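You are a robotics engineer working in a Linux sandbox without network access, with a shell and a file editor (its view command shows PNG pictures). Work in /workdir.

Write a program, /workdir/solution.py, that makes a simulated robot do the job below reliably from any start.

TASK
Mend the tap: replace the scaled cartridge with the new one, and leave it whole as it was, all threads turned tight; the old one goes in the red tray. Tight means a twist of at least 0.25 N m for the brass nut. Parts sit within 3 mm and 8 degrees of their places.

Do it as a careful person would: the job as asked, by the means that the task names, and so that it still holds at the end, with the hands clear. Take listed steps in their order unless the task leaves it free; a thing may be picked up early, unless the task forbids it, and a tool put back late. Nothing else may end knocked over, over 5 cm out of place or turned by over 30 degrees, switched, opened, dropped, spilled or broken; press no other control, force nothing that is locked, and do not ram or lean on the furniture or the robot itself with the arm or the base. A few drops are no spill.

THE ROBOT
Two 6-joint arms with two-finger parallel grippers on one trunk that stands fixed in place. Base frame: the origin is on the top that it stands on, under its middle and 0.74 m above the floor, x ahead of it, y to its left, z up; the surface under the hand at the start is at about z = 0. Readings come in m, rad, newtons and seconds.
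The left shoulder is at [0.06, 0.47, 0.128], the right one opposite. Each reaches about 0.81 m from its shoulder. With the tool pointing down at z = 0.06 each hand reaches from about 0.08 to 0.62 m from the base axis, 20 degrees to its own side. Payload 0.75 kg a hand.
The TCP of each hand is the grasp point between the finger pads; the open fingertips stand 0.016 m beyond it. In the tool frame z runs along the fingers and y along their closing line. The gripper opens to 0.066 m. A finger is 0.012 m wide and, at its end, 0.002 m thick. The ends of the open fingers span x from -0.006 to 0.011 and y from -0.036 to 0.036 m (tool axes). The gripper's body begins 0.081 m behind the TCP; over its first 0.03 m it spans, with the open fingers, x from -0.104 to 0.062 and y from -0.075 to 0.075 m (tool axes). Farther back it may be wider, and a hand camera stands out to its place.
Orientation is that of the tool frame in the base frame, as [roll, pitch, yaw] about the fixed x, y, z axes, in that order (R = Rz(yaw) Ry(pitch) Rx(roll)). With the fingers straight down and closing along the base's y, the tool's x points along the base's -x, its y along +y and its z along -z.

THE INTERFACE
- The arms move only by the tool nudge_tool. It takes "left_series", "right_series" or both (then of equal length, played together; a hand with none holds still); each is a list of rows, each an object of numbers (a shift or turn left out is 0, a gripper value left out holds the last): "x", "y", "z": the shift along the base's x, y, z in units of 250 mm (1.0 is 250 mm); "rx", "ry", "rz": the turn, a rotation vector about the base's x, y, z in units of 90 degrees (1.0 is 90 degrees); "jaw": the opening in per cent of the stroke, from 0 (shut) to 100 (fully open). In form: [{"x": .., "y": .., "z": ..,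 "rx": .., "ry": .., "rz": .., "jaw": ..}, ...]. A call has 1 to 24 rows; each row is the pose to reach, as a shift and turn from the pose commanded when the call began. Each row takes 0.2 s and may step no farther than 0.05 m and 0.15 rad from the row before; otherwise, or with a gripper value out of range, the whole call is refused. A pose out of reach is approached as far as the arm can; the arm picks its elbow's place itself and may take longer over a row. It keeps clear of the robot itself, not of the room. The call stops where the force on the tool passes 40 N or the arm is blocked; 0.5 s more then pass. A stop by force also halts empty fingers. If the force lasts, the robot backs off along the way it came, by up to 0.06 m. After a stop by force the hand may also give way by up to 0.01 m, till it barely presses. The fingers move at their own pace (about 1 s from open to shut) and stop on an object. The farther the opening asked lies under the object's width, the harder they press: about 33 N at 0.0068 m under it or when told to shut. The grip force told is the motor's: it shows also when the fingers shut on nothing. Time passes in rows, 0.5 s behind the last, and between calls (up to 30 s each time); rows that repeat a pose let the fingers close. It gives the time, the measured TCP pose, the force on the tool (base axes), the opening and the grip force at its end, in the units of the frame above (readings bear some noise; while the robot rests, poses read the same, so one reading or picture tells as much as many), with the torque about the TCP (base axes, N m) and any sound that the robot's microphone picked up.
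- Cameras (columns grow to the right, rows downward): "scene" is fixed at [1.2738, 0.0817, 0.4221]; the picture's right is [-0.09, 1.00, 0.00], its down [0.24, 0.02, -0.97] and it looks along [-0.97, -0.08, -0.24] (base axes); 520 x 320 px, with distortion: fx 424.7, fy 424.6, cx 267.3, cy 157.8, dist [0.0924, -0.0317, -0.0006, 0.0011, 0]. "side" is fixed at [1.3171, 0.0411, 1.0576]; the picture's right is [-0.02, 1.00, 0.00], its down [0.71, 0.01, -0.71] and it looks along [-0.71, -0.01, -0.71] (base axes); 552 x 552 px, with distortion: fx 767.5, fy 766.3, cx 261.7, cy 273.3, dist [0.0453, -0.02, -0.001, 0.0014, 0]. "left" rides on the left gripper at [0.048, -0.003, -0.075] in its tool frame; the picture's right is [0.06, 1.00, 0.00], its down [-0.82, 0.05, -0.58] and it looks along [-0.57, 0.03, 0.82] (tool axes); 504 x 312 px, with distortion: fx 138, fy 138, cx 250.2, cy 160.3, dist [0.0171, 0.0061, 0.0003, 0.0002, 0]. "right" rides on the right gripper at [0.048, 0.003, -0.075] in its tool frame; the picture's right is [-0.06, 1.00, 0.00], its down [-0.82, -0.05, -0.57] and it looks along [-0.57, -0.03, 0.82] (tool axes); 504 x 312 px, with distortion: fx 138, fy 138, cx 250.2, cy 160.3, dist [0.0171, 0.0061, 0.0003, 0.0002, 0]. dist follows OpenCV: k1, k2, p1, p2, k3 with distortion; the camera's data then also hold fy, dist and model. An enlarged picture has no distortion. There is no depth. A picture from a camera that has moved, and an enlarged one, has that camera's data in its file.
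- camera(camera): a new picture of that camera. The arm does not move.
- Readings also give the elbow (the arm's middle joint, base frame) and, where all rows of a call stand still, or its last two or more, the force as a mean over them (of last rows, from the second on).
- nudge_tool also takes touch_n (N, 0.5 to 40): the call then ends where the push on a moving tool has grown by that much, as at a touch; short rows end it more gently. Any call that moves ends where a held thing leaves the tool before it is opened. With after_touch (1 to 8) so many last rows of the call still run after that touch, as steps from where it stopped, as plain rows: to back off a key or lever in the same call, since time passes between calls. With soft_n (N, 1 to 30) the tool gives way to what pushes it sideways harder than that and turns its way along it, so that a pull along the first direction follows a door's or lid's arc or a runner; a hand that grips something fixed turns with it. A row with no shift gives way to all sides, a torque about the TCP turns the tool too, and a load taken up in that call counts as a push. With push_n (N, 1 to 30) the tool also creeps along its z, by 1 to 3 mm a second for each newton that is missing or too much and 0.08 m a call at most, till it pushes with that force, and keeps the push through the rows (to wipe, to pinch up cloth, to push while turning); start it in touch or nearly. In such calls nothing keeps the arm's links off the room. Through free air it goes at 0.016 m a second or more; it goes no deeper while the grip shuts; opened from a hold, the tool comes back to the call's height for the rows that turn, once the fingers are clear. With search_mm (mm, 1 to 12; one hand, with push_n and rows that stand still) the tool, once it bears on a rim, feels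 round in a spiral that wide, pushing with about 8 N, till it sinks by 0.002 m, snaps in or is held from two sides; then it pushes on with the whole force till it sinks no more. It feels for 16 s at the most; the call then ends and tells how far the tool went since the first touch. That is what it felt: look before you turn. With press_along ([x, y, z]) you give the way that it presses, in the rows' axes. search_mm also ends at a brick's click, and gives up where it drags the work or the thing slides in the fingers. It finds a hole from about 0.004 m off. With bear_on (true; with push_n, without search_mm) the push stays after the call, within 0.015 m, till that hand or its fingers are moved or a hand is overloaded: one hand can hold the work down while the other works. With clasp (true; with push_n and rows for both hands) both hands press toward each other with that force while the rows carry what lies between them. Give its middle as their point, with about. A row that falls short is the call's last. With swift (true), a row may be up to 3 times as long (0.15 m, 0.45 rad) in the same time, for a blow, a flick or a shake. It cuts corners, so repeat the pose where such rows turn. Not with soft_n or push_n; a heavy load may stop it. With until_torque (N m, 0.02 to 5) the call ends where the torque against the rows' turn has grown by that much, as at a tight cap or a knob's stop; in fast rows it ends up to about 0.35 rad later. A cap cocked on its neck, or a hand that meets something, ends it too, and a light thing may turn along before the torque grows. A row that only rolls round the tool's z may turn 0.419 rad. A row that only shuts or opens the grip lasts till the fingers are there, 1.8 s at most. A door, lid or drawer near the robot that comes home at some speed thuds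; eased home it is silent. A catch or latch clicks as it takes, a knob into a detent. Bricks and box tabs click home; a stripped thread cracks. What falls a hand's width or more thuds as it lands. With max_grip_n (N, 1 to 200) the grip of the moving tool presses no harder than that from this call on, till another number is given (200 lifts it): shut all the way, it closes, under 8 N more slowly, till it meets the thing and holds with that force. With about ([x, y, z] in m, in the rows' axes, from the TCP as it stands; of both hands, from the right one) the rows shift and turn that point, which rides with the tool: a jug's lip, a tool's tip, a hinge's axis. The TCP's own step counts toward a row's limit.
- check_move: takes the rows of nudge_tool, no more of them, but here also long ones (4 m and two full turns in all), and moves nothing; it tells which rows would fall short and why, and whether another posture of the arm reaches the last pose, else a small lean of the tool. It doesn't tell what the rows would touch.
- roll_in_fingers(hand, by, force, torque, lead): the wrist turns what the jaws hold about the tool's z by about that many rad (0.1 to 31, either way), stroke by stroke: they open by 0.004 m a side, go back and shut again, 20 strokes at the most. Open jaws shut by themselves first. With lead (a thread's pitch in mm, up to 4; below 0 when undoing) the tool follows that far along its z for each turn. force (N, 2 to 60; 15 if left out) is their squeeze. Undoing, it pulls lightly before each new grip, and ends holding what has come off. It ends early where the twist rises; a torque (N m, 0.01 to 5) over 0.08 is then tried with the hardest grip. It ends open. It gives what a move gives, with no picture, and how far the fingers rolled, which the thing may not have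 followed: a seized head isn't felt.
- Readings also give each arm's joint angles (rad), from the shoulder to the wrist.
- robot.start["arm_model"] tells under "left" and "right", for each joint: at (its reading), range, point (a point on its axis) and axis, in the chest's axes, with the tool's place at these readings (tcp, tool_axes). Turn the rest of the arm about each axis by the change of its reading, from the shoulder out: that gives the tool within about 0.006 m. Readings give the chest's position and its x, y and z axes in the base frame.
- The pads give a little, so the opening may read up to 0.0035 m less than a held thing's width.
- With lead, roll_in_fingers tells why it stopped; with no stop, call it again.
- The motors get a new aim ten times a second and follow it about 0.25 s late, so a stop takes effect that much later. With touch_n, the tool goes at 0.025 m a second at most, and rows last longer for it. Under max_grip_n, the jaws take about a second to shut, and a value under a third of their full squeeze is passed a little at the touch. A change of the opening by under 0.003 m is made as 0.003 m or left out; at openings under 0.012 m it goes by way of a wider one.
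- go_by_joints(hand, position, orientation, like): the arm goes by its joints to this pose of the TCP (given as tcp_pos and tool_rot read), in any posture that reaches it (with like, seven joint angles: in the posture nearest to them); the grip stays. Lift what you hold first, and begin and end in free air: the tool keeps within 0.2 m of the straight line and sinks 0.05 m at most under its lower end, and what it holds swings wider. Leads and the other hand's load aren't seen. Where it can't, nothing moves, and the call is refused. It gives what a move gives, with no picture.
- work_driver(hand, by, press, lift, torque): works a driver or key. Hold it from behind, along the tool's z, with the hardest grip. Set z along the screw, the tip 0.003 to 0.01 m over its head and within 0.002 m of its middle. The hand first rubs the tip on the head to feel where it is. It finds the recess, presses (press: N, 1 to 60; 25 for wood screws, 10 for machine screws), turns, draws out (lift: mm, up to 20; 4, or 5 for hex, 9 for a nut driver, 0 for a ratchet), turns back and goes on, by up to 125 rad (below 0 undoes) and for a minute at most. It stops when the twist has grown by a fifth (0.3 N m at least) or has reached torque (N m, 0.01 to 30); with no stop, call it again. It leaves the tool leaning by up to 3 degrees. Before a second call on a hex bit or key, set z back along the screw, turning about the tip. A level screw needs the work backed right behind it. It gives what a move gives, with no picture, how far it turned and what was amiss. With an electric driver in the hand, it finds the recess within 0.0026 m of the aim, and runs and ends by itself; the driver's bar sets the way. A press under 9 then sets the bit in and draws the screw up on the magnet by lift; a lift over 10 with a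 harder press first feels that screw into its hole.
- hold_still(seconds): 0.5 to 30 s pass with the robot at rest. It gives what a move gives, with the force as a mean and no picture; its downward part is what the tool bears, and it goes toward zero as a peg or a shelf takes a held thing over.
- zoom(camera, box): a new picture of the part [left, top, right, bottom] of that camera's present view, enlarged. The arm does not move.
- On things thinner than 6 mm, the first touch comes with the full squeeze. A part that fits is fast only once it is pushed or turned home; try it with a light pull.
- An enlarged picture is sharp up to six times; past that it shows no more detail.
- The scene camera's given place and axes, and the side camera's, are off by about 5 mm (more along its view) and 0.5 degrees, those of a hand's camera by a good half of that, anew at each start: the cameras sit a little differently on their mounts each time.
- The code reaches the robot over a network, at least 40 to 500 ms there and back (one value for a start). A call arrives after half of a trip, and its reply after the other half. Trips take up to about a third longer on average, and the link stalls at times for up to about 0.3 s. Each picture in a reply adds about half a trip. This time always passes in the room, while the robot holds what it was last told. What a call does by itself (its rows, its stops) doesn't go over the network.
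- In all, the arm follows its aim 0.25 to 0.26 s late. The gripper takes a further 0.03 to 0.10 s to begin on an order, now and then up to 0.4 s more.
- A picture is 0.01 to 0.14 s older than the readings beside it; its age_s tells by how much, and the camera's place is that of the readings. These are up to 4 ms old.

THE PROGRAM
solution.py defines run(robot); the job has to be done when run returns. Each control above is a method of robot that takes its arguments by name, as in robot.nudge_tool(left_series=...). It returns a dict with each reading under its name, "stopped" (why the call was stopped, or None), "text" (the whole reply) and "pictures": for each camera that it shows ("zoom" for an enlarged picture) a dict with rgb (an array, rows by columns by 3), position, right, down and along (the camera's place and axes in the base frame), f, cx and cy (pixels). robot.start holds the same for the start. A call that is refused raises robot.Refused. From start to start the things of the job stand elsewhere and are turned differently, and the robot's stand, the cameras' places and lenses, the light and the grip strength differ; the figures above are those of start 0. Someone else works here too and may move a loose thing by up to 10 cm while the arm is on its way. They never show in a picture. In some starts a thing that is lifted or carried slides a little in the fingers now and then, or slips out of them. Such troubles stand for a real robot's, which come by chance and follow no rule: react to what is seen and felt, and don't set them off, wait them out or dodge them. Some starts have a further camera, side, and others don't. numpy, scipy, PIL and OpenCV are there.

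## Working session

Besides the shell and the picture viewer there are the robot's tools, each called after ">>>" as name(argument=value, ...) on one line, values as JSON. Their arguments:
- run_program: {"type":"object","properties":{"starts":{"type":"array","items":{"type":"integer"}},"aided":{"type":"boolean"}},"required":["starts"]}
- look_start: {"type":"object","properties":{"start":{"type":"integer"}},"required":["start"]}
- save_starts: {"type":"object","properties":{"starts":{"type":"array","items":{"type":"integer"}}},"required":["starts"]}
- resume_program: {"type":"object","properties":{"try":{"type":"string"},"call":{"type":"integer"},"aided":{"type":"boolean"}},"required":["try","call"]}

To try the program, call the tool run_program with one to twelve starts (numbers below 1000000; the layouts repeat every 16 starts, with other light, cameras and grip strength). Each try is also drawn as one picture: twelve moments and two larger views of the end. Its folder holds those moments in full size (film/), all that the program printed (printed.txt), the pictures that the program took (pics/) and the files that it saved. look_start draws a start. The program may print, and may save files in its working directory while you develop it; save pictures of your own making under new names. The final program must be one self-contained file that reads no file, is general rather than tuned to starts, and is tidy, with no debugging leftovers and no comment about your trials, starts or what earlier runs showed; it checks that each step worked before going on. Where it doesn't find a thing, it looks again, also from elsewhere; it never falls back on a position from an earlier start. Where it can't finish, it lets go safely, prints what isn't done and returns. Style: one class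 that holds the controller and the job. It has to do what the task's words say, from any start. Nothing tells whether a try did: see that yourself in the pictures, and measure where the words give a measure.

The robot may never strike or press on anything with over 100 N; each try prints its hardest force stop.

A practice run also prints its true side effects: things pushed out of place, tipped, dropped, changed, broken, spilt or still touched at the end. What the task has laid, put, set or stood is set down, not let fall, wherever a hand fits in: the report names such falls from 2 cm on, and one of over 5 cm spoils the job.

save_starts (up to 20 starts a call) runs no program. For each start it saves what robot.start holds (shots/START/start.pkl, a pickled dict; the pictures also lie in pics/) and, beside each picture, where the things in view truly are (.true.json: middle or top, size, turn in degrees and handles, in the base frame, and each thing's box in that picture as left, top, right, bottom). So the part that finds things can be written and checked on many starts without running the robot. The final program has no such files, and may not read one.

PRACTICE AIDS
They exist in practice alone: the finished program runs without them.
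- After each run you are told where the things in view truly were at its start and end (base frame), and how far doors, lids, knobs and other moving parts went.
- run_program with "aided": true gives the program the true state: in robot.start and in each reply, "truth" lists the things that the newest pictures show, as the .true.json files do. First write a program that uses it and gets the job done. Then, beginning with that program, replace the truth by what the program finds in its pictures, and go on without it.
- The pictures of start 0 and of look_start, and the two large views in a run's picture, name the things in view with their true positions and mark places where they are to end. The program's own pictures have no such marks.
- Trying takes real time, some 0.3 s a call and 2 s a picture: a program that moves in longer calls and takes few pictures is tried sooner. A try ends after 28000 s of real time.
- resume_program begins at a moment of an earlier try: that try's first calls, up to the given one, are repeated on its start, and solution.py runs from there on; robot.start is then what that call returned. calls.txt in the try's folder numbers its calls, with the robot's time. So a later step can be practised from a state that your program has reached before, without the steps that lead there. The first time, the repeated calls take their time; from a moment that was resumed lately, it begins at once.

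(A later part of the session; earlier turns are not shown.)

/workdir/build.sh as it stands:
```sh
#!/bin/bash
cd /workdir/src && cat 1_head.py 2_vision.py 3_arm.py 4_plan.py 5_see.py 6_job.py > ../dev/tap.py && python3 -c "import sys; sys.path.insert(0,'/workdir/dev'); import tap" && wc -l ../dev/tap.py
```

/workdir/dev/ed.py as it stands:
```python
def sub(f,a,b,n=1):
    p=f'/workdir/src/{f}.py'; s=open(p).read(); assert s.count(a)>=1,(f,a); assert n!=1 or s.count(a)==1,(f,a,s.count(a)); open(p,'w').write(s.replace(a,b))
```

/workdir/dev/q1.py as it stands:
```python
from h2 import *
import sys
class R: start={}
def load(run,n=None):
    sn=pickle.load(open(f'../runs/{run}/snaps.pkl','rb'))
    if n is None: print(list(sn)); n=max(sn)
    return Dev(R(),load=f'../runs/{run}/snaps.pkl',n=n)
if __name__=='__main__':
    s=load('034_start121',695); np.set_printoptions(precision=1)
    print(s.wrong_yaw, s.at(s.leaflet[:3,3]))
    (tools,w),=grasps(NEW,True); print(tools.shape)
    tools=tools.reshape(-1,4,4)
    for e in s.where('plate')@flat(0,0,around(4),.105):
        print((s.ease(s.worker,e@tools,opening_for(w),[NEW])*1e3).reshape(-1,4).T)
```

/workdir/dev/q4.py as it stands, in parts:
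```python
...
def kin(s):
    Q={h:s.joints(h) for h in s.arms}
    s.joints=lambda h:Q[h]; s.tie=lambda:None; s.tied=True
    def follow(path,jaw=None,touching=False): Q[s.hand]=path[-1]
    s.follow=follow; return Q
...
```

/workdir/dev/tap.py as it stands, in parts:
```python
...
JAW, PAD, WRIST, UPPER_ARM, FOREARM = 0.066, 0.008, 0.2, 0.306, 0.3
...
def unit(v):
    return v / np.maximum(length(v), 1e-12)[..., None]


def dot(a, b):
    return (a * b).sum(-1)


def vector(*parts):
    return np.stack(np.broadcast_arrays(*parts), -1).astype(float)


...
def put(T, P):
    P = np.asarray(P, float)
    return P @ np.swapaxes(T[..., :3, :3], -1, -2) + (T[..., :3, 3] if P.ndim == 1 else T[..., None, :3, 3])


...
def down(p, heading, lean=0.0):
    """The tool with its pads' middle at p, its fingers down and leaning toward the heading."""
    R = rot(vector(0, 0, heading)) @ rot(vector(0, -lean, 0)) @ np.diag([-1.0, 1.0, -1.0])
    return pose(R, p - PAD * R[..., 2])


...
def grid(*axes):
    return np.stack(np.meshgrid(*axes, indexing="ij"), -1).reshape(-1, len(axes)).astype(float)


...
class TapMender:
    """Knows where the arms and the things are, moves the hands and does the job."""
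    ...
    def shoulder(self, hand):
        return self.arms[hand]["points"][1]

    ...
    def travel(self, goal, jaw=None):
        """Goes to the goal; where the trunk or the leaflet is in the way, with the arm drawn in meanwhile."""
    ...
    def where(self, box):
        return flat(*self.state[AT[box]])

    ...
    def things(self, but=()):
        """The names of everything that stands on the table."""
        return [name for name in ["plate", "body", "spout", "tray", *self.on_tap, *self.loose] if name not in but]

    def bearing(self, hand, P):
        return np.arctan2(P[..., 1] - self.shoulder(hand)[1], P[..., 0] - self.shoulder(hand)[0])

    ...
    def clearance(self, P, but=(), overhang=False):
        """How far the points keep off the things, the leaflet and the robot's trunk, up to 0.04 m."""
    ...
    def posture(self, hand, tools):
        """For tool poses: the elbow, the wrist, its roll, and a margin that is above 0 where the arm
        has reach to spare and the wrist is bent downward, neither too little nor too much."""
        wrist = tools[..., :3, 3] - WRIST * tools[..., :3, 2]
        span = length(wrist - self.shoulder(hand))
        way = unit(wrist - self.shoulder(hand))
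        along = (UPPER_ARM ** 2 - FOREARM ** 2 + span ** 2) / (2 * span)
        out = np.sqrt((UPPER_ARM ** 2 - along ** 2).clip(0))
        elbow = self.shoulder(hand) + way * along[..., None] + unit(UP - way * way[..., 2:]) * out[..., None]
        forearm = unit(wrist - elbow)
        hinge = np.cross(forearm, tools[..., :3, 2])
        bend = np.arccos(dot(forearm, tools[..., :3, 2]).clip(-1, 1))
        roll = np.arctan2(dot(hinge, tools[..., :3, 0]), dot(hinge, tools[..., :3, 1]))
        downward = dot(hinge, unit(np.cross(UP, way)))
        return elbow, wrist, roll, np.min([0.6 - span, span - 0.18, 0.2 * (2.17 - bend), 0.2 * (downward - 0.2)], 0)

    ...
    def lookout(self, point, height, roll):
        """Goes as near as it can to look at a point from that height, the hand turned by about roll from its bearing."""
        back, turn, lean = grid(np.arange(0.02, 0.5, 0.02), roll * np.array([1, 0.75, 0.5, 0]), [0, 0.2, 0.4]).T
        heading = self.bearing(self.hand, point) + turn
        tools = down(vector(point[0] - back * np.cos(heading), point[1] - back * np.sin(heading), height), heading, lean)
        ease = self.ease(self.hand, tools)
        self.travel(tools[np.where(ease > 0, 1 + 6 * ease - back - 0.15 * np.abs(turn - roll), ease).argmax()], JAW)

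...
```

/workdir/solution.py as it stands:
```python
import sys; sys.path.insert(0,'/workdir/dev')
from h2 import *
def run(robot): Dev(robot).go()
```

```bash
cd /workdir/dev; cat r13.py; cat r12.py; cat p1.py; cat p2.py; sed -n 205,291p ../src/3_arm.py
```

```text
from q1 import *
import glob
np.set_printoptions(precision=3)
s=load('038_start157')
for l in pickle.load(open('../runs/038_start157/log.pkl','rb')):
    if 29<=l[0]<=41 and l[1]=='nudge_tool': e,w,r,sp=s.posture('right',l[4][None]); print(l[0],l[4][:3,3],'elbow',e[0],'wrist',w[0],sp)
for h in (.5,1.2,1.7):
    s.hand='right'; e,w,r,sp=s.posture('right',s.drawn_in(h)[None]); print(h,e[0],w[0],sp)
# how far back the elbow went in all runs
R=[]
for f in sorted(glob.glob('../runs/03[3-8]*/log.pkl')):
    L=[l for l in pickle.load(open(f,'rb')) if l[1]=='nudge_tool']
    for hand in s.arms:
        T=np.array([l[4] for l in L if l[3]==hand])
        if not len(T): continue
        e,w,r,sp=s.posture(hand,T); way=unit((w-s.shoulder(hand))*[1,1,0]); back=dot(e-s.shoulder(hand),way); i=back.argmin()
        R.append((back[i].round(3),f.split('/')[2],hand,e[i]))
R.sort(key=lambda r:r[0]); 
for r in R[:14]: print(*r)
# random journeys between the poses that the job uses
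from q4 import *
import tap_037
run,n=sys.argv[1],int(sys.argv[2])
s=load(run,n); Q=kin(s); rng=np.random.default_rng(0); np.set_printoptions(precision=2)
s.fixed_cameras=[]
for hand in s.arms:
    s.hand=hand; G=[]
    P=put(s.where('mat'),rng.uniform([-.3,-.15,0],[.37,.23,0],(4000,3))); P[:,2]=rng.choice([.06,.09,.14,.19,.23],len(P))
    T=down(P,s.bearing(hand,P)+rng.uniform(-2.6,2.6,len(P)),rng.choice([0,0,.15,.3,.6],len(P)))
    T=T[(s.ease(hand,T)>0)&(s.clearance(put(T,hand_points(JAW))).min(1)>.004)]
    q0=Q[hand]; R=[]
    for k in range(int(sys.argv[3])):
        a,b=T[rng.integers(len(T),size=2)]
        try: qa=s.joints_for(a,np.array([0,.2,1.5,0,1.3,0])+np.r_[q0[0],0,0,0,0,0])
        except Retry: continue
        r=[]
        for f in (tap_037.TapMender.travel,TapMender.travel):
            Q[hand]=qa; t0=time.time()
            try: f(s,b); r.append(0)
            except (Retry,tap_037.Retry) as e: r.append(1); msg=e
        R.append(r+[time.time()-t0])
        if r[1]: print(' ',hand,msg,a[:3,3],a[:3,2],b[:3,3],b[:3,2])
    R=np.array(R); print(run,hand,len(T),len(R),'fail old/new',R[:,:2].sum(0),'time',R[:,2].mean(),R[:,2].max())
    Q[hand]=q0
# offline: the whole sequence of places on every layout
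from ov import *
from s1 import load
LAY=[0,1,2,3,4,5,6,23,8,9,10,11,12,13,14,15]
def setup(n):
    b,tr=load(n); T=flat(*tr['cover dome']['centre'][:2],np.radians(tr['tap body']['yaw']))
    for box,m in(('plate',[0,0,0]),('mat',[.015,-.005,0]),('tray',[-.175,.025,0])): b.state[AT[box]]=*put(T,m)[:2],yaw_of(T)
    l=tr['tap leaflet']; b.leaflet=flat(*l['centre'][:2],np.radians(l['yaw']))@pose(p=[0,-.0965,0])
    b.worker=b.hand=min(b.arms,key=lambda h:length(b.shoulder(h)-T[:3,3])); c=tr['new cartridge']
    R=rot([0,0,np.radians(c['yaw'] if c['tilt']<45 else {9:37,15:22}[n%16])])@rot([0,np.pi/2*(c['tilt']>45),0]); b.loose[NEW]=b.landed(NEW,pose(R,c['centre'])@pose(p=[0,0,-.031]))
    return b,T
def draw(im,b,T,name,col,tool=None):
    px=lambda P:tuple(((put(inv(T),P)[:2]*[1,-1]+[.25,.24])*1e3).astype(int))
    for so in SOLIDS[name]: cv2.polylines(im,[cv2.convexHull(np.array([px(p) for p in put(b.pose_of(name),outline(so))]))],True,col,2)
    if tool is not None:
        for s in(-1,1): cv2.line(im,px(put(tool,[-.006,s*.035,.008])),px(put(tool,[.006,s*.035,.008])),col,2)
        cv2.line(im,px(put(tool,[0,0,0])),px(put(tool,[0,0,-.1])),col,1)
def fake(b,T,log,im=None):
    ln=lambda t:np.arccos(-t[2,2])
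    def pick(name,g):
        tool=b.pose_of(name)@g.tool; log.append(f'{b.hand[0]}{g.width*1e3:.0f} {ln(tool):.2f}/{abs(tool[2,1]):.1f}')
        if im is not None: draw(im,b,T,name,(90,90,200),tool)
        b.loose.pop(name,0); b.on_tap.pop(name,0); b.held=name; b.hold=inv(g.tool); b.held_width=g.width; b.tool=lambda:tool
    def setd():
        t=b.berth(); name=b.held; tool=t@inv(b.hold); e=b.ease(b.hand,tool[None],opening_for(b.held_width))[0]; b.held=None; tilt=np.arccos(t[2,2].clip(-1,1))
        if tilt<1: t=b.landed(name,flat(*t[:2,3],yaw_of(t)))
        b.loose[name]=t; log.append(f'>{tilt:.1f} {ln(tool):.2f} e{e*1e3:.0f}'); return tool
    def over(h): b.hand=h
    b.pick_up,b.set_down,b.take_over=pick,setd,over
def off(b,name):
    g=b.way_to_berth(name,[b.worker],b.entries(name)[0],grasps(name,True))[1]; b.hand=b.worker
    e=b.ease(b.hand,(b.entries(name)[0]@g.tool)[None],opening_for(g.width),[name])[0]; b.pick_up(name,g); return b.set_down(),e
def play(n):
    b,T=setup(n); im=np.full((440,640,3),60,np.uint8); px=lambda P:tuple(((put(inv(T),P)[:2]*[1,-1]+[.25,.24])*1e3).astype(int))
    cv2.rectangle(im,(180,185),(320,295),(200,200,200)); cv2.rectangle(im,(15,135),(515,355),(100,100,255)); cv2.line(im,px(put(b.leaflet,[-.21,0,0])),px(put(b.leaflet,[.21,0,0])),(255,255,255),2)
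    log=[]; t=time.time(); fake(b,T,log,im)
    try:
        b.stow(NEW); draw(im,b,T,NEW,(80,160,255))
        for name,col in(('lever',(255,255,255)),('dome',(0,230,0)),('nut',(230,180,0)),(OLD,(230,60,60))):
            log.append('|'); tool,e=off(b,name); log.append(f't{e*1e3:.0f}'); draw(im,b,T,name,col,tool); b.stow(name)
        log.append('| back')
        for name in(NEW,'nut','dome','lever'):
            if not b.way_to_tap(name): b.stow(name)
            g=b.way_to_tap(name); log.append(f'{np.arccos(-g.tool[2,2]):.2f}'); b.loose.pop(name); b.on_tap[name]=np.eye(4)
    except (GiveUp,Retry) as e: log.append('FAIL '+str(e))
    print(n,' '.join(log),'%.0fs'%(time.time()-t),flush=True)
    return label(im,str(n))
if __name__=='__main__':
    from multiprocessing import Pool
    montage(Pool(2).map(play,[int(a) for a in sys.argv[1:]] or LAY),4,480)
# offline: recovery planning from random resting poses
from p1 import *
import collections
def case(seed):
    rng=np.random.default_rng(seed); n=LAY[seed%16]; b,T=setup(n); log=[]; fake(b,T,log); b.stow(NEW)
    name=rng.choice(['lever','lever','dome','nut',OLD,NEW])
    for k in('lever','dome','nut',OLD):
        off(b,k)
        if k==name: break
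    st=[a for a in PARTS[name].attitudes if not any(0<abs(x)<1 for x in a)]; a=st[rng.integers(len(st))]
    for _ in range(1000):
        p=np.r_[rng.normal([.04,.01],[.11,.07]),0]; P=b.landed(name,pose(rot([0,0,rng.uniform(0,TURN)])@rot([*a,0])@rot([0,0,rng.uniform(0,TURN)*(name!='lever')]),put(T,p))@pose(p=-PARTS[name].middle))
        if p[1]>-.16 and b.clearance(put(P,shape(name)),[name],True).min()>-.001: break
    b.loose[name]=P; del log[:]; t=time.time()
    try: b.stow(name); r='ok'
    except (GiveUp,Retry) as e: r='FAIL'
    return r,name,len(log)//2,f'{seed} L{n} {name[:5]} {np.round(a,1)} {(p[:2]*1e3).round()} room {b.clearance(put(P,shape(name)),[name,"plate"],True).min()*1e3:.0f} '+' '.join(log[:8]),time.time()-t
if __name__=='__main__':
    from multiprocessing import Pool
    R=Pool(2).map(case,[int(a) for a in sys.argv[1:]] or range(200),1)
    print(sorted(collections.Counter((r[1][:3],r[2] if r[0]=='ok' else -1) for r in R).items()),max(r[4] for r in R))
    for r in R:
        if r[0]!='ok' or r[2]>3 or sys.argv[1:]: print(r[0],r[3])
            stop = self.nudge(np.outer(shares, np.r_[0, 0, 0, -self.aim[:3, 2] * angle / calls]), **how)
            if stop:
                return stop
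        return None

    def eased(self, T, room=0.002):
        """The pose T, leaning outward as far as the reach and the elbow ask for."""
        side = unit(np.cross(T[:3, 3] - self.shoulder(self.hand), UP))
        poses = nudged(T, np.outer(np.arange(0, 1, 0.01), np.r_[0, 0, 0, side]))
        return poses[self.arm_room(self.hand, poses).clip(None, room).argmax()]

    def raised(self, T, z):
        """The pose T lifted to the height z; it leans no sooner than it has to."""
        if z <= T[2, 3]:
            return T
        straight = lifted(T, z - T[2, 3])
        return nudged(straight, gap(straight, self.eased(straight)) * min((z - T[2, 3]) / 0.02, 1))

    def hover(self, T, z, width):
        """The pose T, at a part of that width, drawn back till the open hand is above the height z and under
        nothing: along the fingers, or aslant where the hand would brush something that way."""
        slant, far = np.meshgrid([0, 0.4, -0.4, 0.8, -0.8], np.arange(0, 0.15, 0.002))
        poses = T @ pose(p=-far[..., None] * vector(np.sin(slant), 0, np.cos(slant)))
        P, on_the_way = put(poses, hand_points(JAW)), put(poses, hand_points(opening_for(width)))
        room = np.minimum(P[..., 2] - z, self.clearance(P) - 0.002).min(-1).clip(None, 0)
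        wanted = 0.002 - 0.08 * hand_points(JAW)[:, 2].clip(-0.08, 0)
        passing = np.minimum.accumulate((self.clearance(on_the_way, overhang=True) - wanted).min(-1).clip(None, 0))
        return self.eased(poses.reshape(-1, 4, 4)[(room + 3 * passing - 0.02 * far - 0.002 * np.abs(slant)).argmax()])

    def travel(self, goal, jaw=None):
        """Goes to the goal; where the trunk or the leaflet is in the way, with the arm drawn in meanwhile."""
        if not self.tied:
            self.tie()
        margin, path = self.route(self.joints(self.hand), goal)
        if margin < -0.005:
            least, detour = np.inf, [self.joints(self.hand)]
            for stop in [self.drawn_in(self.bearing(self.hand, T[:3, 3])) for T in (self.tool(), goal)] + [goal]:
                room, leg = self.route(detour[-1], stop)
                least, detour = min(least, room), detour + leg
            if least > margin + 0.004:
                margin, path = least, detour
        if margin < -0.015:
            raise Retry("no clear way")
        if self.follow(path, jaw):
            raise Retry("the arm was stopped on its way")

    def route(self, q, goal):
        """The margin and the joints' path of the way from q up, across and down to the goal, at the lowest
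        height that clears everything."""
        offsets, best = self.state[AT[self.hand]], (-np.inf, [q])
        start = self.forward(self.hand, q + offsets)[0]
        for level in np.arange(min(start[2, 3], goal[2, 3]), 0.4, 0.02):
            with suppress(Retry):
                first = self.joints_for(self.raised(start, level), q)
                last = self.joints_for(self.raised(goal, level), first)
                count = int(np.abs((last - first) * [1, 1, 1, 0.5, 0.5, 0.5]).max() / 0.045) + 2
                across = first + np.outer(0.5 - 0.5 * np.cos(np.linspace(0, np.pi, count + 1)), last - first)
                margin = self.passage(np.array([self.forward(self.hand, q + offsets)[0] for q in across]))
                if margin > best[0]:
                    best = margin, self.shaft(start, level, first)[::-1] + list(across) + self.shaft(goal, level, last)
                if margin > 0:
                    break
        return best

    def shaft(self, T, level, q):
        """The joints' path from the level, where they read q, straight down to the pose T."""
        path, drop = [q], level - T[2, 3]
        if drop <= 0:
            return []
        for share in np.linspace(0, np.pi, int(drop / 0.015) + 3)[1:]:
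            path.append(self.joints_for(self.raised(T, T[2, 3] + drop * (0.5 + 0.5 * np.cos(share))), path[-1]))
        return path

    def use(self, hand):
        """Puts the hand in use aside and goes on with the other."""
        if hand != self.hand:
            if self.hand:
                self.stand_aside()
            self.hand, self.tied, self.bias = hand, False, np.zeros((2, 6))
            self.aim = self.resting_aim()

    def drawn_in(self, heading):
        """The pose of the hand held high and near its shoulder, toward that heading."""
        return down(vector(*(self.shoulder(self.hand) + 0.25 * vector(np.cos(heading), np.sin(heading), 0))[:2], 0.325), heading)

    def stand_aside(self):
        self.travel(self.drawn_in(-0.5 * np.sign(self.shoulder(self.hand)[1])), JAW)
```

```bash
cd /workdir/dev; export OMP_NUM_THREADS=1 OPENBLAS_NUM_THREADS=1; python3 r13.py 2>&1 | tail -40; sed -n 1,60p ../runs/038_start157/full.txt | cut -c1-200
```

```text
[0, 12, 51, 79, 105, 172, 197, 236, 278, 329, 369, 411, 423]
29 [ 0.39  -0.133  0.393] elbow [ 0.157 -0.371  0.401] wrist [ 0.329 -0.196  0.573] [0.012]
30 [ 0.116 -0.116  0.393] elbow [ 0.06  -0.402  0.426] wrist [ 0.061 -0.146  0.583] [0.042]
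31 [ 0.019 -0.174  0.356] elbow [ 0.054 -0.457  0.434] wrist [-0.054 -0.199  0.541] [0.048]
32 [ 0.02  -0.176  0.139] elbow [ 0.055 -0.459  0.434] wrist [-0.053 -0.202  0.323] [0.133]
35 [ 0.108 -0.249  0.204] elbow [ 0.052 -0.589  0.41 ] wrist [ 0.072 -0.29   0.397] [0.144]
36 [ 0.136 -0.304  0.137] elbow [-0.019 -0.644  0.367] wrist [ 0.103 -0.374  0.321] [0.04]
40 [ 0.165 -0.255  0.293] elbow [ 0.009 -0.589  0.405] wrist [ 0.123 -0.321  0.477] [0.151]
41 [0.283 0.045 0.271] elbow [ 0.117 -0.283  0.363] wrist [ 0.202 -0.007  0.446] [0.021]
0.5 [ 0.031 -0.486  0.432] [ 0.279 -0.35   0.533] [0.051]
1.2 [ 0.048 -0.5    0.432] [ 0.15  -0.237  0.533] [0.051]
1.7 [ 0.064 -0.502  0.432] [ 0.028 -0.222  0.533] [0.051]
-0.249 033_start101 right [ 0.149 -0.702  0.306]
-0.191 038_start157 right [-0.019 -0.644  0.367]
-0.113 034_start118 right [-0.016 -0.554  0.412]
-0.108 034_start117 right [ 0.005 -0.563  0.414]
-0.098 037_start149 right [ 0.019 -0.559  0.418]
-0.073 038_start149 right [ 0.021 -0.532  0.425]
-0.072 036_start133 right [ 0.021 -0.53   0.425]
-0.07 038_start165 right [ 0.022 -0.529  0.426]
-0.069 037_start134 right [ 0.022 -0.528  0.426]
-0.066 033_start102 right [ 0.023 -0.525  0.427]
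-0.066 036_start134 right [ 0.023 -0.525  0.427]
-0.066 038_start166 right [ 0.024 -0.525  0.427]
-0.065 037_start150 right [ 0.024 -0.524  0.427]
-0.042 033_start105 left [0.022 0.487 0.431]
[0 0s] ===== survey
[0 0s] leaflet err [-3.2  2.2] -0.2
[5 12s] reg  [ 1.7  4.3 -2.1] [(79, 84), (39, 39), (38, 56)]
[10 24s] ===== stow new cartridge
[12 24s] search new cartridge [64 -5  0]
[19 41s] suspects: truth [172 -18  39] tilt 0 rank 2 off 45 
[28 55s] examine new cartridge 0.32 spot [59 37 44] tilt 149/0 err [  57.7 -100.6   -7.5] yaw -20
[33 80s] reg BAD [-1.1  0.8 -1.1] [(14, 84), (0, 61), (0, 49)]
[33 80s] find_again plate [0. 0.]
[33 80s] find_again tray [0. 0.]
[36 90s] TEXT nudge_tool ['the right upper arm leant on something, up to 11 N']
[37 90s] reg BAD [-0.2  0.3 -1. ] [(7, 87), (0, 24), (0, 13)]
[37 90s] find_again plate [0. 0.]
[39 90s] examine new cartridge 0.00 spot [148 165  20] 
[40 96s] TEXT nudge_tool ['the right upper arm leant on something, up to 6 N']
[43 106s] reg BAD [-3.2 -1.5  3. ] [(64, 91), (6, 54), (32, 50)]
[43 106s] reg BAD [  4.7 -15.2   0.1] [(64, 90), (10, 58), (26, 46)]
[43 106s] find_again plate [0. 0.]
[49 114s] examine new cartridge 0.76 spot [217 -18  28] tilt 0/0 err [-0.   0.3  0.8] yaw 5
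[49 114s] ===== take_off lever
[51 114s] leaflet err [-1.5  2.9] -0.5
[56 139s] seen lever 0.65 rise -0.6 tilt 0/0 err [-0.5 -0.8 -1.1] yaw 0
[63 150s] TEXT nudge_tool ['heard: pop']
[63 150s] closed on lever r [ -1.5   1.7 141.5] tilt [ 8.3 -1.9] hd 165 F [-0.7, 0.4, -0.7] Mz -0.03 w 0.0438
[66 153s] hold lever [0.84, 0.87] d [ 0.5 -1.8] -0.0 tilt 1/1 err [-0.7  0.8  1.2] yaw -1
[70 162s] hold lever [0.83, 0.84] d [0.3 0.1] 0.0 tilt 0/0 err [-2.2 -0.5  0.6] yaw -0
[71 165s] let go lever tilt 0 r [-96.2  80.8  26.3] tilt [ 8.3 -2.2] hd 165 F [-2.3, -1.9, 13.7] Mz 0.07 w 0.0438
[77 171s] locate lever [0.82, 0.58] [-80  79  24] tilt 0/0 err [-0.3 -0.6 -0.4] yaw 1
[77 171s] ===== take_off dome
[83 184s] seen dome 0.65 rise 0.4 tilt 0/0 err [-1.1 -1.2  0.4]
[90 195s] closed on dome r [ -0.1   2.1 112.7] tilt [ -0.  -16.9] hd -90 F [-1.4, -0.1, 0.5] Mz -0.01 w 0.0552
[92 197s] hold dome [0.82, 0.82] d [ 1.9 -1.6] 0.5 tilt 0/0 err [-0.4 -0.8  0.7]
[96 206s] hold dome [0.84, 0.84] d [0.1 0.4] 0.6 tilt 1/0 err [ 0.4  0.3 -0.1]
[97 209s] let go dome tilt 0 r [232.7  53.1  32.4] tilt [15.4 -8.8] hd -30 F [0.9, -0.5, 9.6] Mz 0.06 w 0.0552
[103 215s] locate dome [0.82] [232  54  24] tilt 0/0 err [0.5 0.6 0. ]
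[103 215s] ===== take_off nut
[109 225s] seen nut 0.79 rise -0.3 tilt 1/0 err [-0.3  0.1 -0.3]
[116 238s] spin 5.69 r [  0.1   0.2 113.6] tilt [ 0.  -0.1] hd 72 F [1.4, 1.6, -1.8] Mz -0.03 w 0.0484
[125 256s] spin 5.69 r [  0.2   0.7 117.7] tilt [ 0.1 -0.1] hd 72 F [1.1, 0.7, 4.5] Mz -0.05 w 0.0491
[134 274s] spin 5.70 r [ -0.6  -1.4 117.8] tilt [ 0.  -0.6] hd 72 F [2.2, 0.7, 2.6] Mz -0.05 w 0.0484
[143 292s] spin 5.69 r [ -0.4  -1.8 113.4] tilt [-0.1 -0.6] hd 72 F [6.0, 4.9, 5.4] Mz -0.03 w 0.0484
[157 318s] closed on nut r [ -0.2   1.4 117. ] tilt [-0.  -8.5] hd -90 F [-0.2, -0.1, -0.3] Mz 0.03 w 0.049
[159 320s] hold nut [0.91, 0.91] d [ 0.7 -0.9] -0.8 tilt 0/0 err [-0.3  0.2  1.3]
[162 328s] find_again plate [0. 0.]
[163 328s] hold nut [0.92, 0.91] d [ 0.1 -0.3] 0.0 tilt 0/1 err [-0.4  0.2  0.8]
[164 331s] let go nut tilt 0 r [144.8  67.4  28.5] tilt [-0.1 -7.5] hd -90 F [-2.7, -3.7, 7.2] Mz 0.07 w 0.049
[169 337s] find_again plate [0. 0.]
[170 337s] locate nut [0.82] [145  67  19] tilt 0/0 err [-0.4 -0.8  0.7]
[170 337s] ===== take_off old cartridge
[176 347s] seen old cartridge 0.56 rise -0.6 tilt 0/0 err [-0.3  0.  -0.6] yaw 0
[182 355s] closed on old cartridge r [ -0.4   1.6 137.7] tilt [-0.1 -8.6] hd -90 F [-1.0, -0.3, -0.8] Mz -0.02 w 0.0079
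[184 358s] hold old cartridge [0.68, 0.67] d [-0.2  0.6] -0.3 tilt 0/0 err [ 0.4  0.  -0.3] yaw 0
[188 365s] hold old cartridge [0.71, 0.71] d [ 0.3 -1.6] -0.2 tilt 0/1 err [ 0.3 -0.9  0.9] yaw 0
[189 368s] let go old cartridge tilt 0 r [-177.3   33.2   76. ] tilt [-4.3 -7.5] hd -120 F [-0.1, 0.2, 13.1] Mz 0.02 w 0.0079
[195 374s] locate old cartridge [0.7] [-178   32   40] tilt 1/0 err [ 1.  -0.3  1.2] yaw -0
[195 374s] ===== put_on new cartridge
[201 384s] locate new cartridge [0.79] [171 -17  35] tilt 0/0 err [-0.1 -1.6 -0.2] yaw 2
[204 387s] locate new cartridge [0.78] [171 -18  35] tilt 0/0 err [-0.  -1.1  0.1] yaw -2
[209 396s] closed on new cartridge r [171.4 -15.4  70.3] tilt [  3.4 -16.4] hd -78 F [-0.5, -1.9, -0.2] Mz -0.01 w 0.0079
[211 397s] hold new cartridge [0.73, 0.75] d [-0.8 -0.9] -1.9 tilt 1/0 err [-0.1 -1.9  0.5] yaw -0
```

```bash
cd /workdir; sed -n 1,135p src/1_head.py; cat dev/q1.py dev/q4.py
```

```text
"""Mend the tap: lever, dome and nut off, scaled cartridge to the tray, new one in, all back on."""
from collections import namedtuple
from contextlib import suppress
from functools import lru_cache

import cv2
import numpy as np
from scipy.ndimage import gaussian_filter1d
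from scipy.spatial.transform import Rotation

UP = np.array([0.0, 0.0, 1.0])
TURN = 2 * np.pi
OLD, NEW = "old cartridge", "new cartridge"

# ---- The things of the job (m). The tap's frame is on its axis, with x along the spout. ----

# Length, width, foot, top, edge radius, step between the points at which an edge is measured.
BOXES = {"mat": (0.5, 0.22, 0.0, 0.008, 0.001, 0.008),
         "plate": (0.14, 0.11, 0.008, 0.024, 0.0015, 0.004),
         "tray": (0.095, 0.1155, 0.008, 0.028, 0.0015, 0.005)}
MAT_TOP, TRAY_FLOOR, PLATE_TOP, NECK_TOP, STEM_TOP = 0.008, 0.012, 0.024, 0.1, 0.136
THREAD_LENGTH, THREAD_TURNS, HUB_TOP = 0.0045, 3, 0.025
# The leaflet's face leans back from its front edge, which its x runs along, onto a prop.
LEAFLET_WIDTH, LEAFLET_SLOPE, LEAFLET_PROP = 0.42, np.array([0, 0.152, 0.265]), np.array([0, -0.041, 0.265])

# A solid is a box with rounded upright edges: middle x and y, half x and y, radius, foot, top.
SOLIDS = {"plate": [(0, 0, 0.07, 0.055, 0, 0, PLATE_TOP)],
          "body": [(0, 0, 0, 0, 0.029, 0, 0.088), (0, 0, 0, 0, 0.0215, 0, NECK_TOP)],
          "spout": [(0.048, 0, 0.028, 0.016, 0, 0.043, 0.069), (0.1, 0, 0.026, 0.016, 0, 0.05, 0.078)],
          "tray": [(side * x, side * y, 0.0475 - x, 0.058 - y, 0, 0, 0.028)
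                   for x, y in ((0.045, 0), (0, 0.0555)) for side in (-1, 1)],
          "lever": [(0, 0, 0, 0, 0.023, 0, HUB_TOP), (0.04, 0, 0.02, 0.01, 0, 0.018, 0.03),
                    (0.078, 0, 0.017, 0.01, 0, 0.024, 0.035)],
          "dome": [(0, 0, 0, 0, 0.028, 0, 0.032)],
          "nut": [(0, 0, 0, 0, 0.025, 0, 0.02)],
          OLD: [(0, 0, 0, 0, 0.0175, 0, 0.035), (0, 0, 0, 0, 0.012, 0.035, 0.042), (0, 0, 0.0045, 0.0045, 0, 0.042, 0.062)]}
SOLIDS[NEW] = SOLIDS[OLD]

# A part's frame is at the middle of its foot.
#   middle, size: a ball that holds it.       period: the turn after which it looks the same.
#   seat: its height on the tap.              leeway: how much higher it may look when just set on.
#   entry: the height that it must clear there.
#   grips: the pads' middle, the width that the jaws then read, and the number of ways round; the first is for the tap.
#   steepest: how far the hand may lean at the tap.
#   attitudes: turns about x, then y, in which it can be let go, best first; from under 1 rad it tips upright.
Part = namedtuple("Part", "middle size period seat leeway entry grips steepest attitudes")
ROUND_ATTITUDES = [(0, 0), (0, 0.5), (0, 0.9), (0, TURN / 4), (0, TURN / 2)]
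CARTRIDGE = Part(0.027 * UP, 0.035, TURN / 4, 0.074, 0.002, NECK_TOP, [(0.0535 * UP, 0.0077, 4), (0.021 * UP, 0.034, 24)],
                 0.45, [(0, 0), (0, TURN / 4)])
PARTS = {"lever": Part(np.array([0.015, 0, 0.016]), 0.075, TURN, 0.122, 0.006, STEM_TOP,
                       [(0.013 * UP, 0.0453, 24), (0.005 * UP, 0.0453, 24)]
                       + [((x, 0, z), 0.019, 2) for x, z in ((0.04, 0.023), (0.04, 0.017), (0.075, 0.028), (0.075, 0.021))],
                       0.3, [(0, 0), (0, -0.5), (0.5, 0), (-0.5, 0), (0, -0.9), (0.8, 0), (-0.8, 0),
                             (TURN / 4, 0), (-TURN / 4, 0), (TURN / 4, -0.6), (-TURN / 4, -0.6), (0, 3.02)]),
         "dome": Part(0.016 * UP, 0.032, 0, 0.088, 0.003, STEM_TOP, [(0.016 * UP, 0.0552, 24)], 0.3, ROUND_ATTITUDES),
         "nut": Part(0.01 * UP, 0.028, 0, 0.092, 0.007, STEM_TOP, [(z * UP, 0.0487, 24) for z in (0.0115, 0.007)], 0.3, ROUND_ATTITUDES),
         OLD: CARTRIDGE._replace(steepest=0.3), NEW: CARTRIDGE}
# The lever also stays when tipped onto its handle.
TIPPED = np.array([[0.9, 0, 0.436, 0.002], [0, 1, 0, 0], [-0.436, 0, 0.9, 0.01], [0, 0, 0, 1]])
Grasp = namedtuple("Grasp", "tool width")  # the tool's pose in a part's frame; what the jaws then read
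TIGHT = 0.4  # N m
# The likeness from which a thing counts as seen where it is expected, as found anywhere, and from which no better is sought.
FAIR, SURE, CERTAIN = 0.45, 0.55, 0.7

# ---- The robot ----

JAW, PAD, WRIST, UPPER_ARM, FOREARM = 0.066, 0.008, 0.2, 0.306, 0.3
ROLL_LIMIT = 2.85
# The corners of a finger as the hand's camera sees it; y counts from its pad.
FINGER = np.array([[0.008, 0.001, 0.017], [0.008, 0.004, 0.017], [0.014, 0.02, -0.03], [0.018, 0.045, -0.06],
                   [-0.06, 0.07, -0.1], [-0.025, 0.001, -0.08], [-0.006, 0.001, 0.017]])
STIFFNESS = np.array([43, 265, 227, 10, 37, 10.0])
# How far the command leads each joint (rad) while it goes back and while it goes on.
SLACK = np.array([[-2.4, 0, -13, -2, -3, -4.5], [1.5, -3, 0.5, 2, 4, 4]]) / 1000
SLACK_PER_M = np.array([[0, -94, 0, 0, 0, 0], [0] * 6]) / 1000

# The state of the Kalman filter, as spreads at the start: joint offsets, errors of the cameras'
# mounts, places (x, y, yaw) of the boxes, and what is left over in a single picture.
SPREADS = {"left": [0.03, 0.02, 0.03, 0.06, 0.05, 0.02], "right": [0.03, 0.02, 0.03, 0.06, 0.05, 0.02],
           "left eye": [0.002] * 3 + [0.005] * 3, "right eye": [0.002] * 3 + [0.005] * 3,
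           "scene": [0.005, 0.005, 0.01] + [0.008] * 3, "side": [0.005, 0.005, 0.01] + [0.008] * 3,
           "mat": [0.004, 0.004, 0.02], "plate": [0.004, 0.004, 0.02], "tray": [0.008, 0.008, 0.05],
           "jitter": [0.0004] * 3 + [0.001] * 3}
ENDS = np.cumsum([len(spread) for spread in SPREADS.values()])
AT = {name: slice(end - len(spread), end) for (name, spread), end in zip(SPREADS.items(), ENDS)}
STATES = ENDS[-1]


class Retry(Exception):
    """A step went amiss and may be begun again."""


class GiveUp(Exception):
    """The job can't be finished."""


# ---- Geometry. Poses are 4 x 4 matrices; most helpers also take stacks of them. ----

def length(v):
    return np.linalg.norm(v, axis=-1)


def unit(v):
    return v / np.maximum(length(v), 1e-12)[..., None]


def dot(a, b):
    return (a * b).sum(-1)


def vector(*parts):
    return np.stack(np.broadcast_arrays(*parts), -1).astype(float)


def rot(v):
    v = np.asarray(v, float)
    if v.ndim == 1:
        return cv2.Rodrigues(v)[0]
    return Rotation.from_rotvec(v.reshape(-1, 3)).as_matrix().reshape(v.shape + (3,))


def pose(R=np.eye(3), p=(0, 0, 0)):
    T = np.zeros(np.broadcast_shapes(R.shape[:-2], np.shape(p)[:-1]) + (4, 4))
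    T[..., :3, :3], T[..., :3, 3], T[..., 3, 3] = R, p, 1
    return T


def inv(T):
    R = np.swapaxes(T[..., :3, :3], -1, -2)
    return pose(R, -dot(R, T[..., None, :3, 3]))


def put(T, P):
    P = np.asarray(P, float)
    return P @ np.swapaxes(T[..., :3, :3], -1, -2) + (T[..., :3, 3] if P.ndim == 1 else T[..., None, :3, 3])
from h2 import *
import sys
class R: start={}
def load(run,n=None):
    sn=pickle.load(open(f'../runs/{run}/snaps.pkl','rb'))
    if n is None: print(list(sn)); n=max(sn)
    return Dev(R(),load=f'../runs/{run}/snaps.pkl',n=n)
if __name__=='__main__':
    s=load('034_start121',695); np.set_printoptions(precision=1)
    print(s.wrong_yaw, s.at(s.leaflet[:3,3]))
    (tools,w),=grasps(NEW,True); print(tools.shape)
    tools=tools.reshape(-1,4,4)
    for e in s.where('plate')@flat(0,0,around(4),.105):
        print((s.ease(s.worker,e@tools,opening_for(w),[NEW])*1e3).reshape(-1,4).T)
from q1 import *
def kin(s):
    Q={h:s.joints(h) for h in s.arms}
    s.joints=lambda h:Q[h]; s.tie=lambda:None; s.tied=True
    def follow(path,jaw=None,touching=False): Q[s.hand]=path[-1]
    s.follow=follow; return Q
def why(s,goal):
    start,offsets=s.tool(),s.state[AT[s.hand]]
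    for level in np.arange(min(start[2,3],goal[2,3]),.4,.04):
        try:
            first=s.joints_for(s.raised(start,level),s.joints(s.hand)); last=s.joints_for(s.raised(goal,level),first)
        except Retry: print('  level %.2f IK'%level); continue
        across=np.linspace(first,last,20); tools=np.array([s.forward(s.hand,q+offsets)[0] for q in across])
        print('  level %.2f passage %.0f arm %.0f'%(level,s.passage(tools)*1e3,s.arm_room(s.hand,tools).min()*1e3),first.round(2),last.round(2))
if __name__=='__main__':
    s=load('034_start118',236); Q=kin(s); np.set_printoptions(precision=2)
    tr=s.travel
    def travel(goal,jaw=None):
        try: tr(goal,jaw); print('ok',Q[s.hand],s.at(goal[:3,3]))
        except Retry as e: print('FAIL',e,s.at(goal[:3,3]),'ease %.0f'%(s.ease(s.hand,goal[None])[0]*1e3)); why(s,goal)
    s.travel=travel
    for sp in([-120,-19,28],[-135,-18,28],[-150,20,28],[-175,25,32],[-200,-20,28]):
        spot=put(s.where('plate'),np.array(sp)/1e3); print(sp)
        for roll in(-.8,.8): s.lookout(spot,spot[2]+.11,roll)
```

```bash
cd /workdir/dev; export OMP_NUM_THREADS=1 OPENBLAS_NUM_THREADS=1; cp -r ../src ../src_038; cp tap.py tap_038.py
python3 - <<'E'
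from ed import sub
sub('4_plan','''        """For tool poses: the elbow, the wrist, its roll, and a margin that is above 0 where the arm
        has reach to spare and the wrist is bent downward, neither too little nor too much."""''','''        """For tool poses: the elbow, the wrist, its roll, and a margin that is above 0 where the arm has reach
        to spare, the elbow doesn't stick out behind and the wrist is bent downward, neither too little nor too much."""''')
sub('4_plan','''        return elbow, wrist, roll, np.min([0.6 - span, span - 0.18, 0.2 * (2.17 - bend), 0.2 * (downward - 0.2)], 0)''','''        ahead = dot(elbow - self.shoulder(hand), unit(way * [1, 1, 0]))
        return elbow, wrist, roll, np.min([0.6 - span, 0.12 + ahead, 0.2 * (2.17 - bend), 0.2 * (downward - 0.2)], 0)''')
sub('6_job','''        back, turn, lean = grid(np.arange(0.02, 0.5, 0.02), roll * np.array([1, 0.75, 0.5, 0]), [0, 0.2, 0.4]).T
        heading = self.bearing(self.hand, point) + turn
        tools = down(vector(point[0] - back * np.cos(heading), point[1] - back * np.sin(heading), height), heading, lean)
        ease = self.ease(self.hand, tools)
        self.travel(tools[np.where(ease > 0, 1 + 6 * ease - back - 0.15 * np.abs(turn - roll), ease).argmax()], JAW)''','''        back, rise, turn, lean = grid(np.arange(0.02, 0.5, 0.02), [0, 0.05, 0.1], roll * np.array([1, 0.75, 0.5, 0]), [0, 0.2, 0.4]).T
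        heading = self.bearing(self.hand, point) + turn
        tools = down(vector(point[0] - back * np.cos(heading), point[1] - back * np.sin(heading), height + rise), heading, lean)
        ease = self.ease(self.hand, tools)
        screened = self.clearance(np.linspace(point, tools[:, :3, 3], 12)[1:], self.things()).min(0) < 0
        merit = 2 + 6 * ease - back - 2 * rise - 0.15 * np.abs(turn - roll) - 0.5 * screened
        self.travel(tools[np.where(ease > 0, merit, ease).argmax()], JAW)''')
E
../build.sh; grep -n "def grid" -A4 tap.py; grep -n "def down" -A8 tap.py
cat > r14.py <<'E'
from q4 import *
import tap_038
np.set_printoptions(precision=3,suppress=True)
s=load('038_start157',12); Q=kin(s)
got=[]
s.travel=lambda g,jaw=None: got.append(g)
for hand in s.arms:
  s.hand=hand; ch=0; n=0; T=0
  for x in np.arange(-.24,.27,.06):
    for y in (-.1,-.03,.04,.1,.165):
      spot=put(s.where('plate'),[x,y,.028])
      for h in (.138,.23):
        for roll in(-.8,.8):
          t=time.time(); s.lookout(spot,h,roll); T=max(T,time.time()-t); a=got[-1]
          po=s.posture; s.posture=lambda *k:tap_038.TapMender.posture(s,*k); tap_038.TapMender.lookout(s,spot,h,roll); del s.posture; b=got[-1]; n+=1
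          if np.abs(a-b).max()>1e-6:
            ch+=1
            if hand=='right': print(hand,round(x,2),y,h,roll,'old',s.at(b[:3,3]),'new',s.at(a[:3,3]),'ease %.0f'%(s.ease(hand,a[None])[0]*1e3))
  print(hand,n,ch,T)
E
python3 r14.py
```

```text
1846 ../dev/tap.py
190:def grid(*axes):
191-    return np.stack(np.meshgrid(*axes, indexing="ij"), -1).reshape(-1, len(axes)).astype(float)
192-
193-
194-def circle(r, z, n=24):
169:def down(p, heading, lean=0.0):
170-    """The tool with its pads' middle at p, its fingers down and leaning toward the heading."""
171-    R = rot(vector(0, 0, heading)) @ rot(vector(0, -lean, 0)) @ np.diag([-1.0, 1.0, -1.0])
172-    return pose(R, p - PAD * R[..., 2])
173-
174-
175-def rigid(axes, p):
176-    u, _, vt = np.linalg.svd(np.array(axes, float).T)
177-    return pose(u @ vt, p)
left 180 21 0.019000530242919922
right -0.24 0.165 0.138 0.8 old [-237  185  146] new [-245  184  196] ease 19
right -0.18 0.165 0.138 -0.8 old [-83 366 145] new [-161  171  196] ease 19
right -0.18 0.165 0.138 0.8 old [-249  356  145] new [-187  184  196] ease 19
right -0.12 0.165 0.138 -0.8 old [ 53 363 145] new [-102  174  196] ease 19
right -0.12 0.165 0.138 0.8 old [-233  380  145] new [-129  183  196] ease 19
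right -0.06 0.165 0.138 -0.8 old [ 71 370 145] new [-44 176 196] ease 19
right -0.06 0.165 0.138 0.8 old [-153  368  145] new [-72 181 196] ease 19
right 0.0 0.165 0.138 -0.8 old [140 364 145] new [ 15 179 196] ease 19
right 0.0 0.165 0.138 0.8 old [-135  367  145] new [-14 179 196] ease 19
right 0.06 0.165 0.138 -0.8 old [158 365 145] new [ 72 181 196] ease 19
right 0.06 0.165 0.138 0.8 old [-66 373 145] new [ 44 177 196] ease 19
right 0.12 0.165 0.138 -0.8 old [238 378 145] new [130 182 196] ease 19
right 0.12 0.165 0.138 0.8 old [-48 367 145] new [102 174 196] ease 19
right 0.18 0.165 0.138 -0.8 old [253 354 145] new [187 184 196] ease 19
right 0.18 0.165 0.138 0.8 old [ 87 368 145] new [161 172 196] ease 19
right 180 15 0.02439713478088379
```

```bash
cd /workdir/dev; export OMP_NUM_THREADS=1 OPENBLAS_NUM_THREADS=1
python3 - <<'E'
from ed import sub
sub('4_plan','''np.min([0.6 - span, 0.12 + ahead,''','''np.min([0.6 - span, span - 0.18, 0.12 + ahead,''')
E
../build.sh; sed -i 's/tap_037/tap_038/g' r12.py; (time python3 p1.py) 2>&1 | cut -c1-230; (python3 r12.py 038_start157 79 60 & python3 r12.py 038_start149 0 1 2>&1 | head -1; wait) 2>&1 | cut -c1-200
```

```text
1846 ../dev/tap.py
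0 | r45 0.15/0.0 >0.0 0.15 e19 t18 | r55 0.15/0.0 >0.0 0.15 e19 t19 | r49 0.15/0.0 >0.0 0.15 e19 t19 | r8 0.15/0.0 >0.0 0.15 e19 t19 | back 0.45 0.15 0.15 0.15 2s
2 l34 0.00/0.0 >0.0 0.00 e20 | r45 0.15/0.0 >0.0 0.15 e19 t19 | r55 0.15/0.0 >0.0 0.15 e19 t19 | r49 0.15/0.0 >0.0 0.15 e18 t19 | r8 0.15/0.0 >0.0 0.15 e19 t19 | back 0.15 0.15 0.15 0.15 3s
/workdir/dev/p1.py:19: RuntimeWarning: invalid value encountered in arccos
  ln=lambda t:np.arccos(-t[2,2])
1 | r45 0.15/0.0 >0.0 0.15 e19 t19 | r55 0.15/0.0 >0.0 0.15 e19 t19 | r49 0.15/0.0 >0.0 0.15 e19 t19 | r8 0.15/0.0 >0.0 0.15 e19 t19 | back 0.45 0.15 0.15 0.15 3s
3 l34 0.00/0.0 >0.0 nan e20 | r45 0.15/0.0 >0.0 0.15 e19 t19 | r55 0.15/0.0 >0.0 0.15 e19 t19 | r49 0.15/0.0 >0.0 0.15 e18 t19 | r8 0.15/0.0 >0.0 0.15 e19 t19 | back 0.15 0.15 0.15 0.15 3s
4 | r45 0.15/0.0 >0.0 0.15 e19 t19 | r55 0.15/0.0 >0.0 0.15 e19 t19 | r49 0.15/0.0 >0.0 0.15 e19 t19 | r8 0.15/0.0 >0.0 0.15 e19 t19 | back 0.15 0.15 0.15 0.15 2s
6 | r45 0.00/0.0 >0.0 0.00 e19 t20 | r55 0.00/0.0 >0.0 0.00 e20 t20 | r49 0.00/0.0 >0.0 0.00 e20 t20 | r8 0.00/0.0 >0.0 0.00 e20 t20 | back 0.45 0.00 0.00 0.00 2s
5 | r45 0.00/0.0 >0.0 0.00 e19 t20 | r55 0.00/0.0 >0.0 0.00 e20 t20 | r49 0.00/0.0 >0.0 0.00 e20 t20 | r8 0.00/0.0 >0.0 0.00 e20 t20 | back 0.30 0.00 0.00 0.00 2s
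23 l34 0.00/0.0 >0.0 0.00 e20 | r45 0.15/0.0 >0.0 0.15 e18 t18 | r55 0.15/0.0 >0.0 0.15 e19 t19 | r49 0.15/0.0 >0.0 0.15 e19 t19 | r8 0.15/0.0 >0.0 0.15 e19 t19 | back 0.15 0.15 0.15 0.15 3s
8 l34 0.00/0.0 >0.0 0.00 e20 | r45 0.15/0.0 >0.0 0.15 e18 t18 | r55 0.15/0.0 >0.0 0.15 e19 t19 | r49 0.15/0.0 >0.0 0.15 e19 t19 | r8 0.15/0.0 >0.0 0.15 e19 t19 | back 0.15 0.15 0.15 0.15 3s
10 l34 0.00/0.0 >0.0 0.00 e20 | r45 0.15/0.0 >0.0 0.15 e19 t19 | r55 0.15/0.0 >0.0 0.15 e19 t19 | r49 0.15/0.0 >0.0 0.15 e19 t19 | r8 0.15/0.0 >0.0 0.15 e19 t19 | back 0.15 0.15 0.15 0.15 4s
9 l34 0.71/0.3 >0.0 0.90 e14 | r45 0.15/0.0 >0.0 0.15 e19 t19 | r55 0.15/0.0 >0.0 0.15 e19 t19 | r49 0.15/0.0 >0.0 0.15 e19 t19 | r8 0.15/0.0 >0.0 0.15 e19 t19 | back 0.15 0.15 0.15 0.15 4s
11 l34 0.00/0.0 >0.0 0.00 e20 | r45 0.15/0.0 >0.0 0.15 e19 t19 | r55 0.15/0.0 >0.0 0.15 e19 t19 | r49 0.15/0.0 >0.0 0.15 e19 t19 | r8 0.15/0.0 >0.0 0.15 e19 t19 | back 0.15 0.15 0.15 0.15 3s
12 l34 0.00/0.0 >0.0 0.00 e20 | r45 0.15/0.0 >0.0 0.15 e19 t19 | r55 0.15/0.0 >0.0 0.15 e19 t19 | r49 0.15/0.0 >0.0 0.15 e19 t19 | r8 0.15/0.0 >0.0 0.15 e19 t19 | back 0.15 0.15 0.15 0.15 3s
13 | r45 0.15/0.0 >0.0 0.15 e19 t19 | r55 0.15/0.0 >0.0 0.15 e19 t19 | r49 0.15/0.0 >0.0 0.15 e18 t19 | r8 0.15/0.0 >0.0 0.15 e19 t19 | back 0.30 0.15 0.15 0.15 1s
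14 | r45 0.15/0.0 >0.0 0.15 e19 t19 | r55 0.15/0.0 >0.0 0.15 e19 t19 | r49 0.15/0.0 >0.0 0.15 e19 t19 | r8 0.15/0.0 >0.0 0.15 e19 t19 | back 0.15 0.15 0.15 0.15 3s
15 l34 0.67/0.0 >0.0 0.90 e14 | r45 0.15/0.0 >0.0 0.15 e18 t18 | r55 0.15/0.0 >0.0 0.15 e19 t19 | r49 0.15/0.0 >0.0 0.15 e19 t19 | r8 0.15/0.0 >0.0 0.15 e19 t19 | back 0.15 0.15 0.15 0.15 3s

real	0m24.270s
user	0m41.996s
sys	0m2.060s
038_start149 left 1323 1 fail old/new [0. 0.] time 0.004545927047729492 0.004545927047729492
038_start157 left 1156 60 fail old/new [0. 0.] time 0.011342597007751466 0.1586623191833496
038_start157 right 1142 60 fail old/new [0. 0.] time 0.03667434851328532 0.2005760669708252
```

```bash
cd /workdir/dev; cat drop.py; cat an.py; printf "import sys; sys.path.insert(0,'/workdir/dev')\nfrom drop import *\ndef run(robot): Drop(robot).go()\n" > ../solution.py
```

```text
from h2 import *
class Drop(Dev):
    P=.45; MOST=6; fuse=None; drops=0; rng=None
    def close_on(s,name,grasp):
        s.fuse=None; super().close_on(name,grasp)
        if s.rng is None: s.rng=np.random.default_rng(int(abs(s.shots['scene']['f'])*1000))
        if s.drops<s.MOST and s.rng.random()<s.P*(1 if s.fresh_step else .3): s.fuse=s.rng.uniform(.02,.2) if s.rng.random()<.7 else s.rng.uniform(.02,.06)
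        s.fresh_step=False
    def attempt(s,step,*a):
        s.fresh_step=True; return super().attempt(step,*a)
    def let_go(s):
        s.fuse=None; return super().let_go()
    def lower(s,yaw):
        s.fuse=None; return super().lower(yaw)
    def nudge(s,steps,jaw=None,**how):
        if s.held and s.fuse is not None and jaw is None:
            run=np.cumsum(length(np.diff(np.vstack([[0,0,0],np.array(steps)[:,:3]]),axis=0)))
            if run[-1]>s.fuse:
                k=int(np.searchsorted(run,s.fuse))+1; s.fuse=None; s.drops+=1; steps=(list(steps)+[steps[-1]]*4)[:min(k+2,24)]
                rows=[dict(zip(("x","y","z","rx","ry","rz"),map(float,st/np.repeat([.25,np.pi/2],3)))) for st in steps]
                for r in rows[k:]: r['jaw']=min(100,100*(s.held_width+.01)/JAW)
                s.call('nudge_tool',**{s.hand+'_series':rows}); s.aim=s.resting_aim(); s.tied=False; s.call('hold_still',seconds=1.5)
                s.say('DROP',s.held,s.at(s.middle_of(s.held)))
                raise Retry(f'dropped {s.lose(s.held)}')
            s.fuse-=run[-1]
        return super().nudge(steps,jaw,**how)
# flag near misses in the logs
import re,sys,glob,numpy as np
for f in sorted(sum([glob.glob('../runs/'+a+'/full.txt') for a in sys.argv[1:]],[])):
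    out=[]
    for l in open(f):
        l=l.strip(); m=re.search(r'tilt (\d+)/(\d+) err \[([^\]]*)\]',l); bad=False
        if m and 'stale' not in l:
            e=np.array(m[3].split(),float); ex='examine' in l
            sc=re.search(r'examine \D+ ([\d.]+) spot',l)
            bad=(abs(int(m[1])-int(m[2]))>4 or np.abs(e).max()>3.5) and not (ex and float(sc[1])<.55)
            y=re.search(r'yaw (-?\d+)',l); bad|=bool(y and abs(int(y[1]))>6 and not ex)
        if 'lowered' in l: bad=int(re.search(r'calls (\d+)',l)[1])>9 or float(re.search(r'high (-?[\d.]+)',l)[1])>5.5
        if 'let go' in l: bad=int(re.search(r'tilt (\d+)',l)[1])>4
        if 'STOP' in l and 'torque' not in l or 'leant' in l or 'find_tray' in l or 'thud' in l or 'crack' in l or 'trying again' in l or 'Stopped' in l or 'Error' in l: bad=True
        if bad: out.append('   '+l[:135])
    print(f.split('/')[2]); print('\n'.join(out))
```

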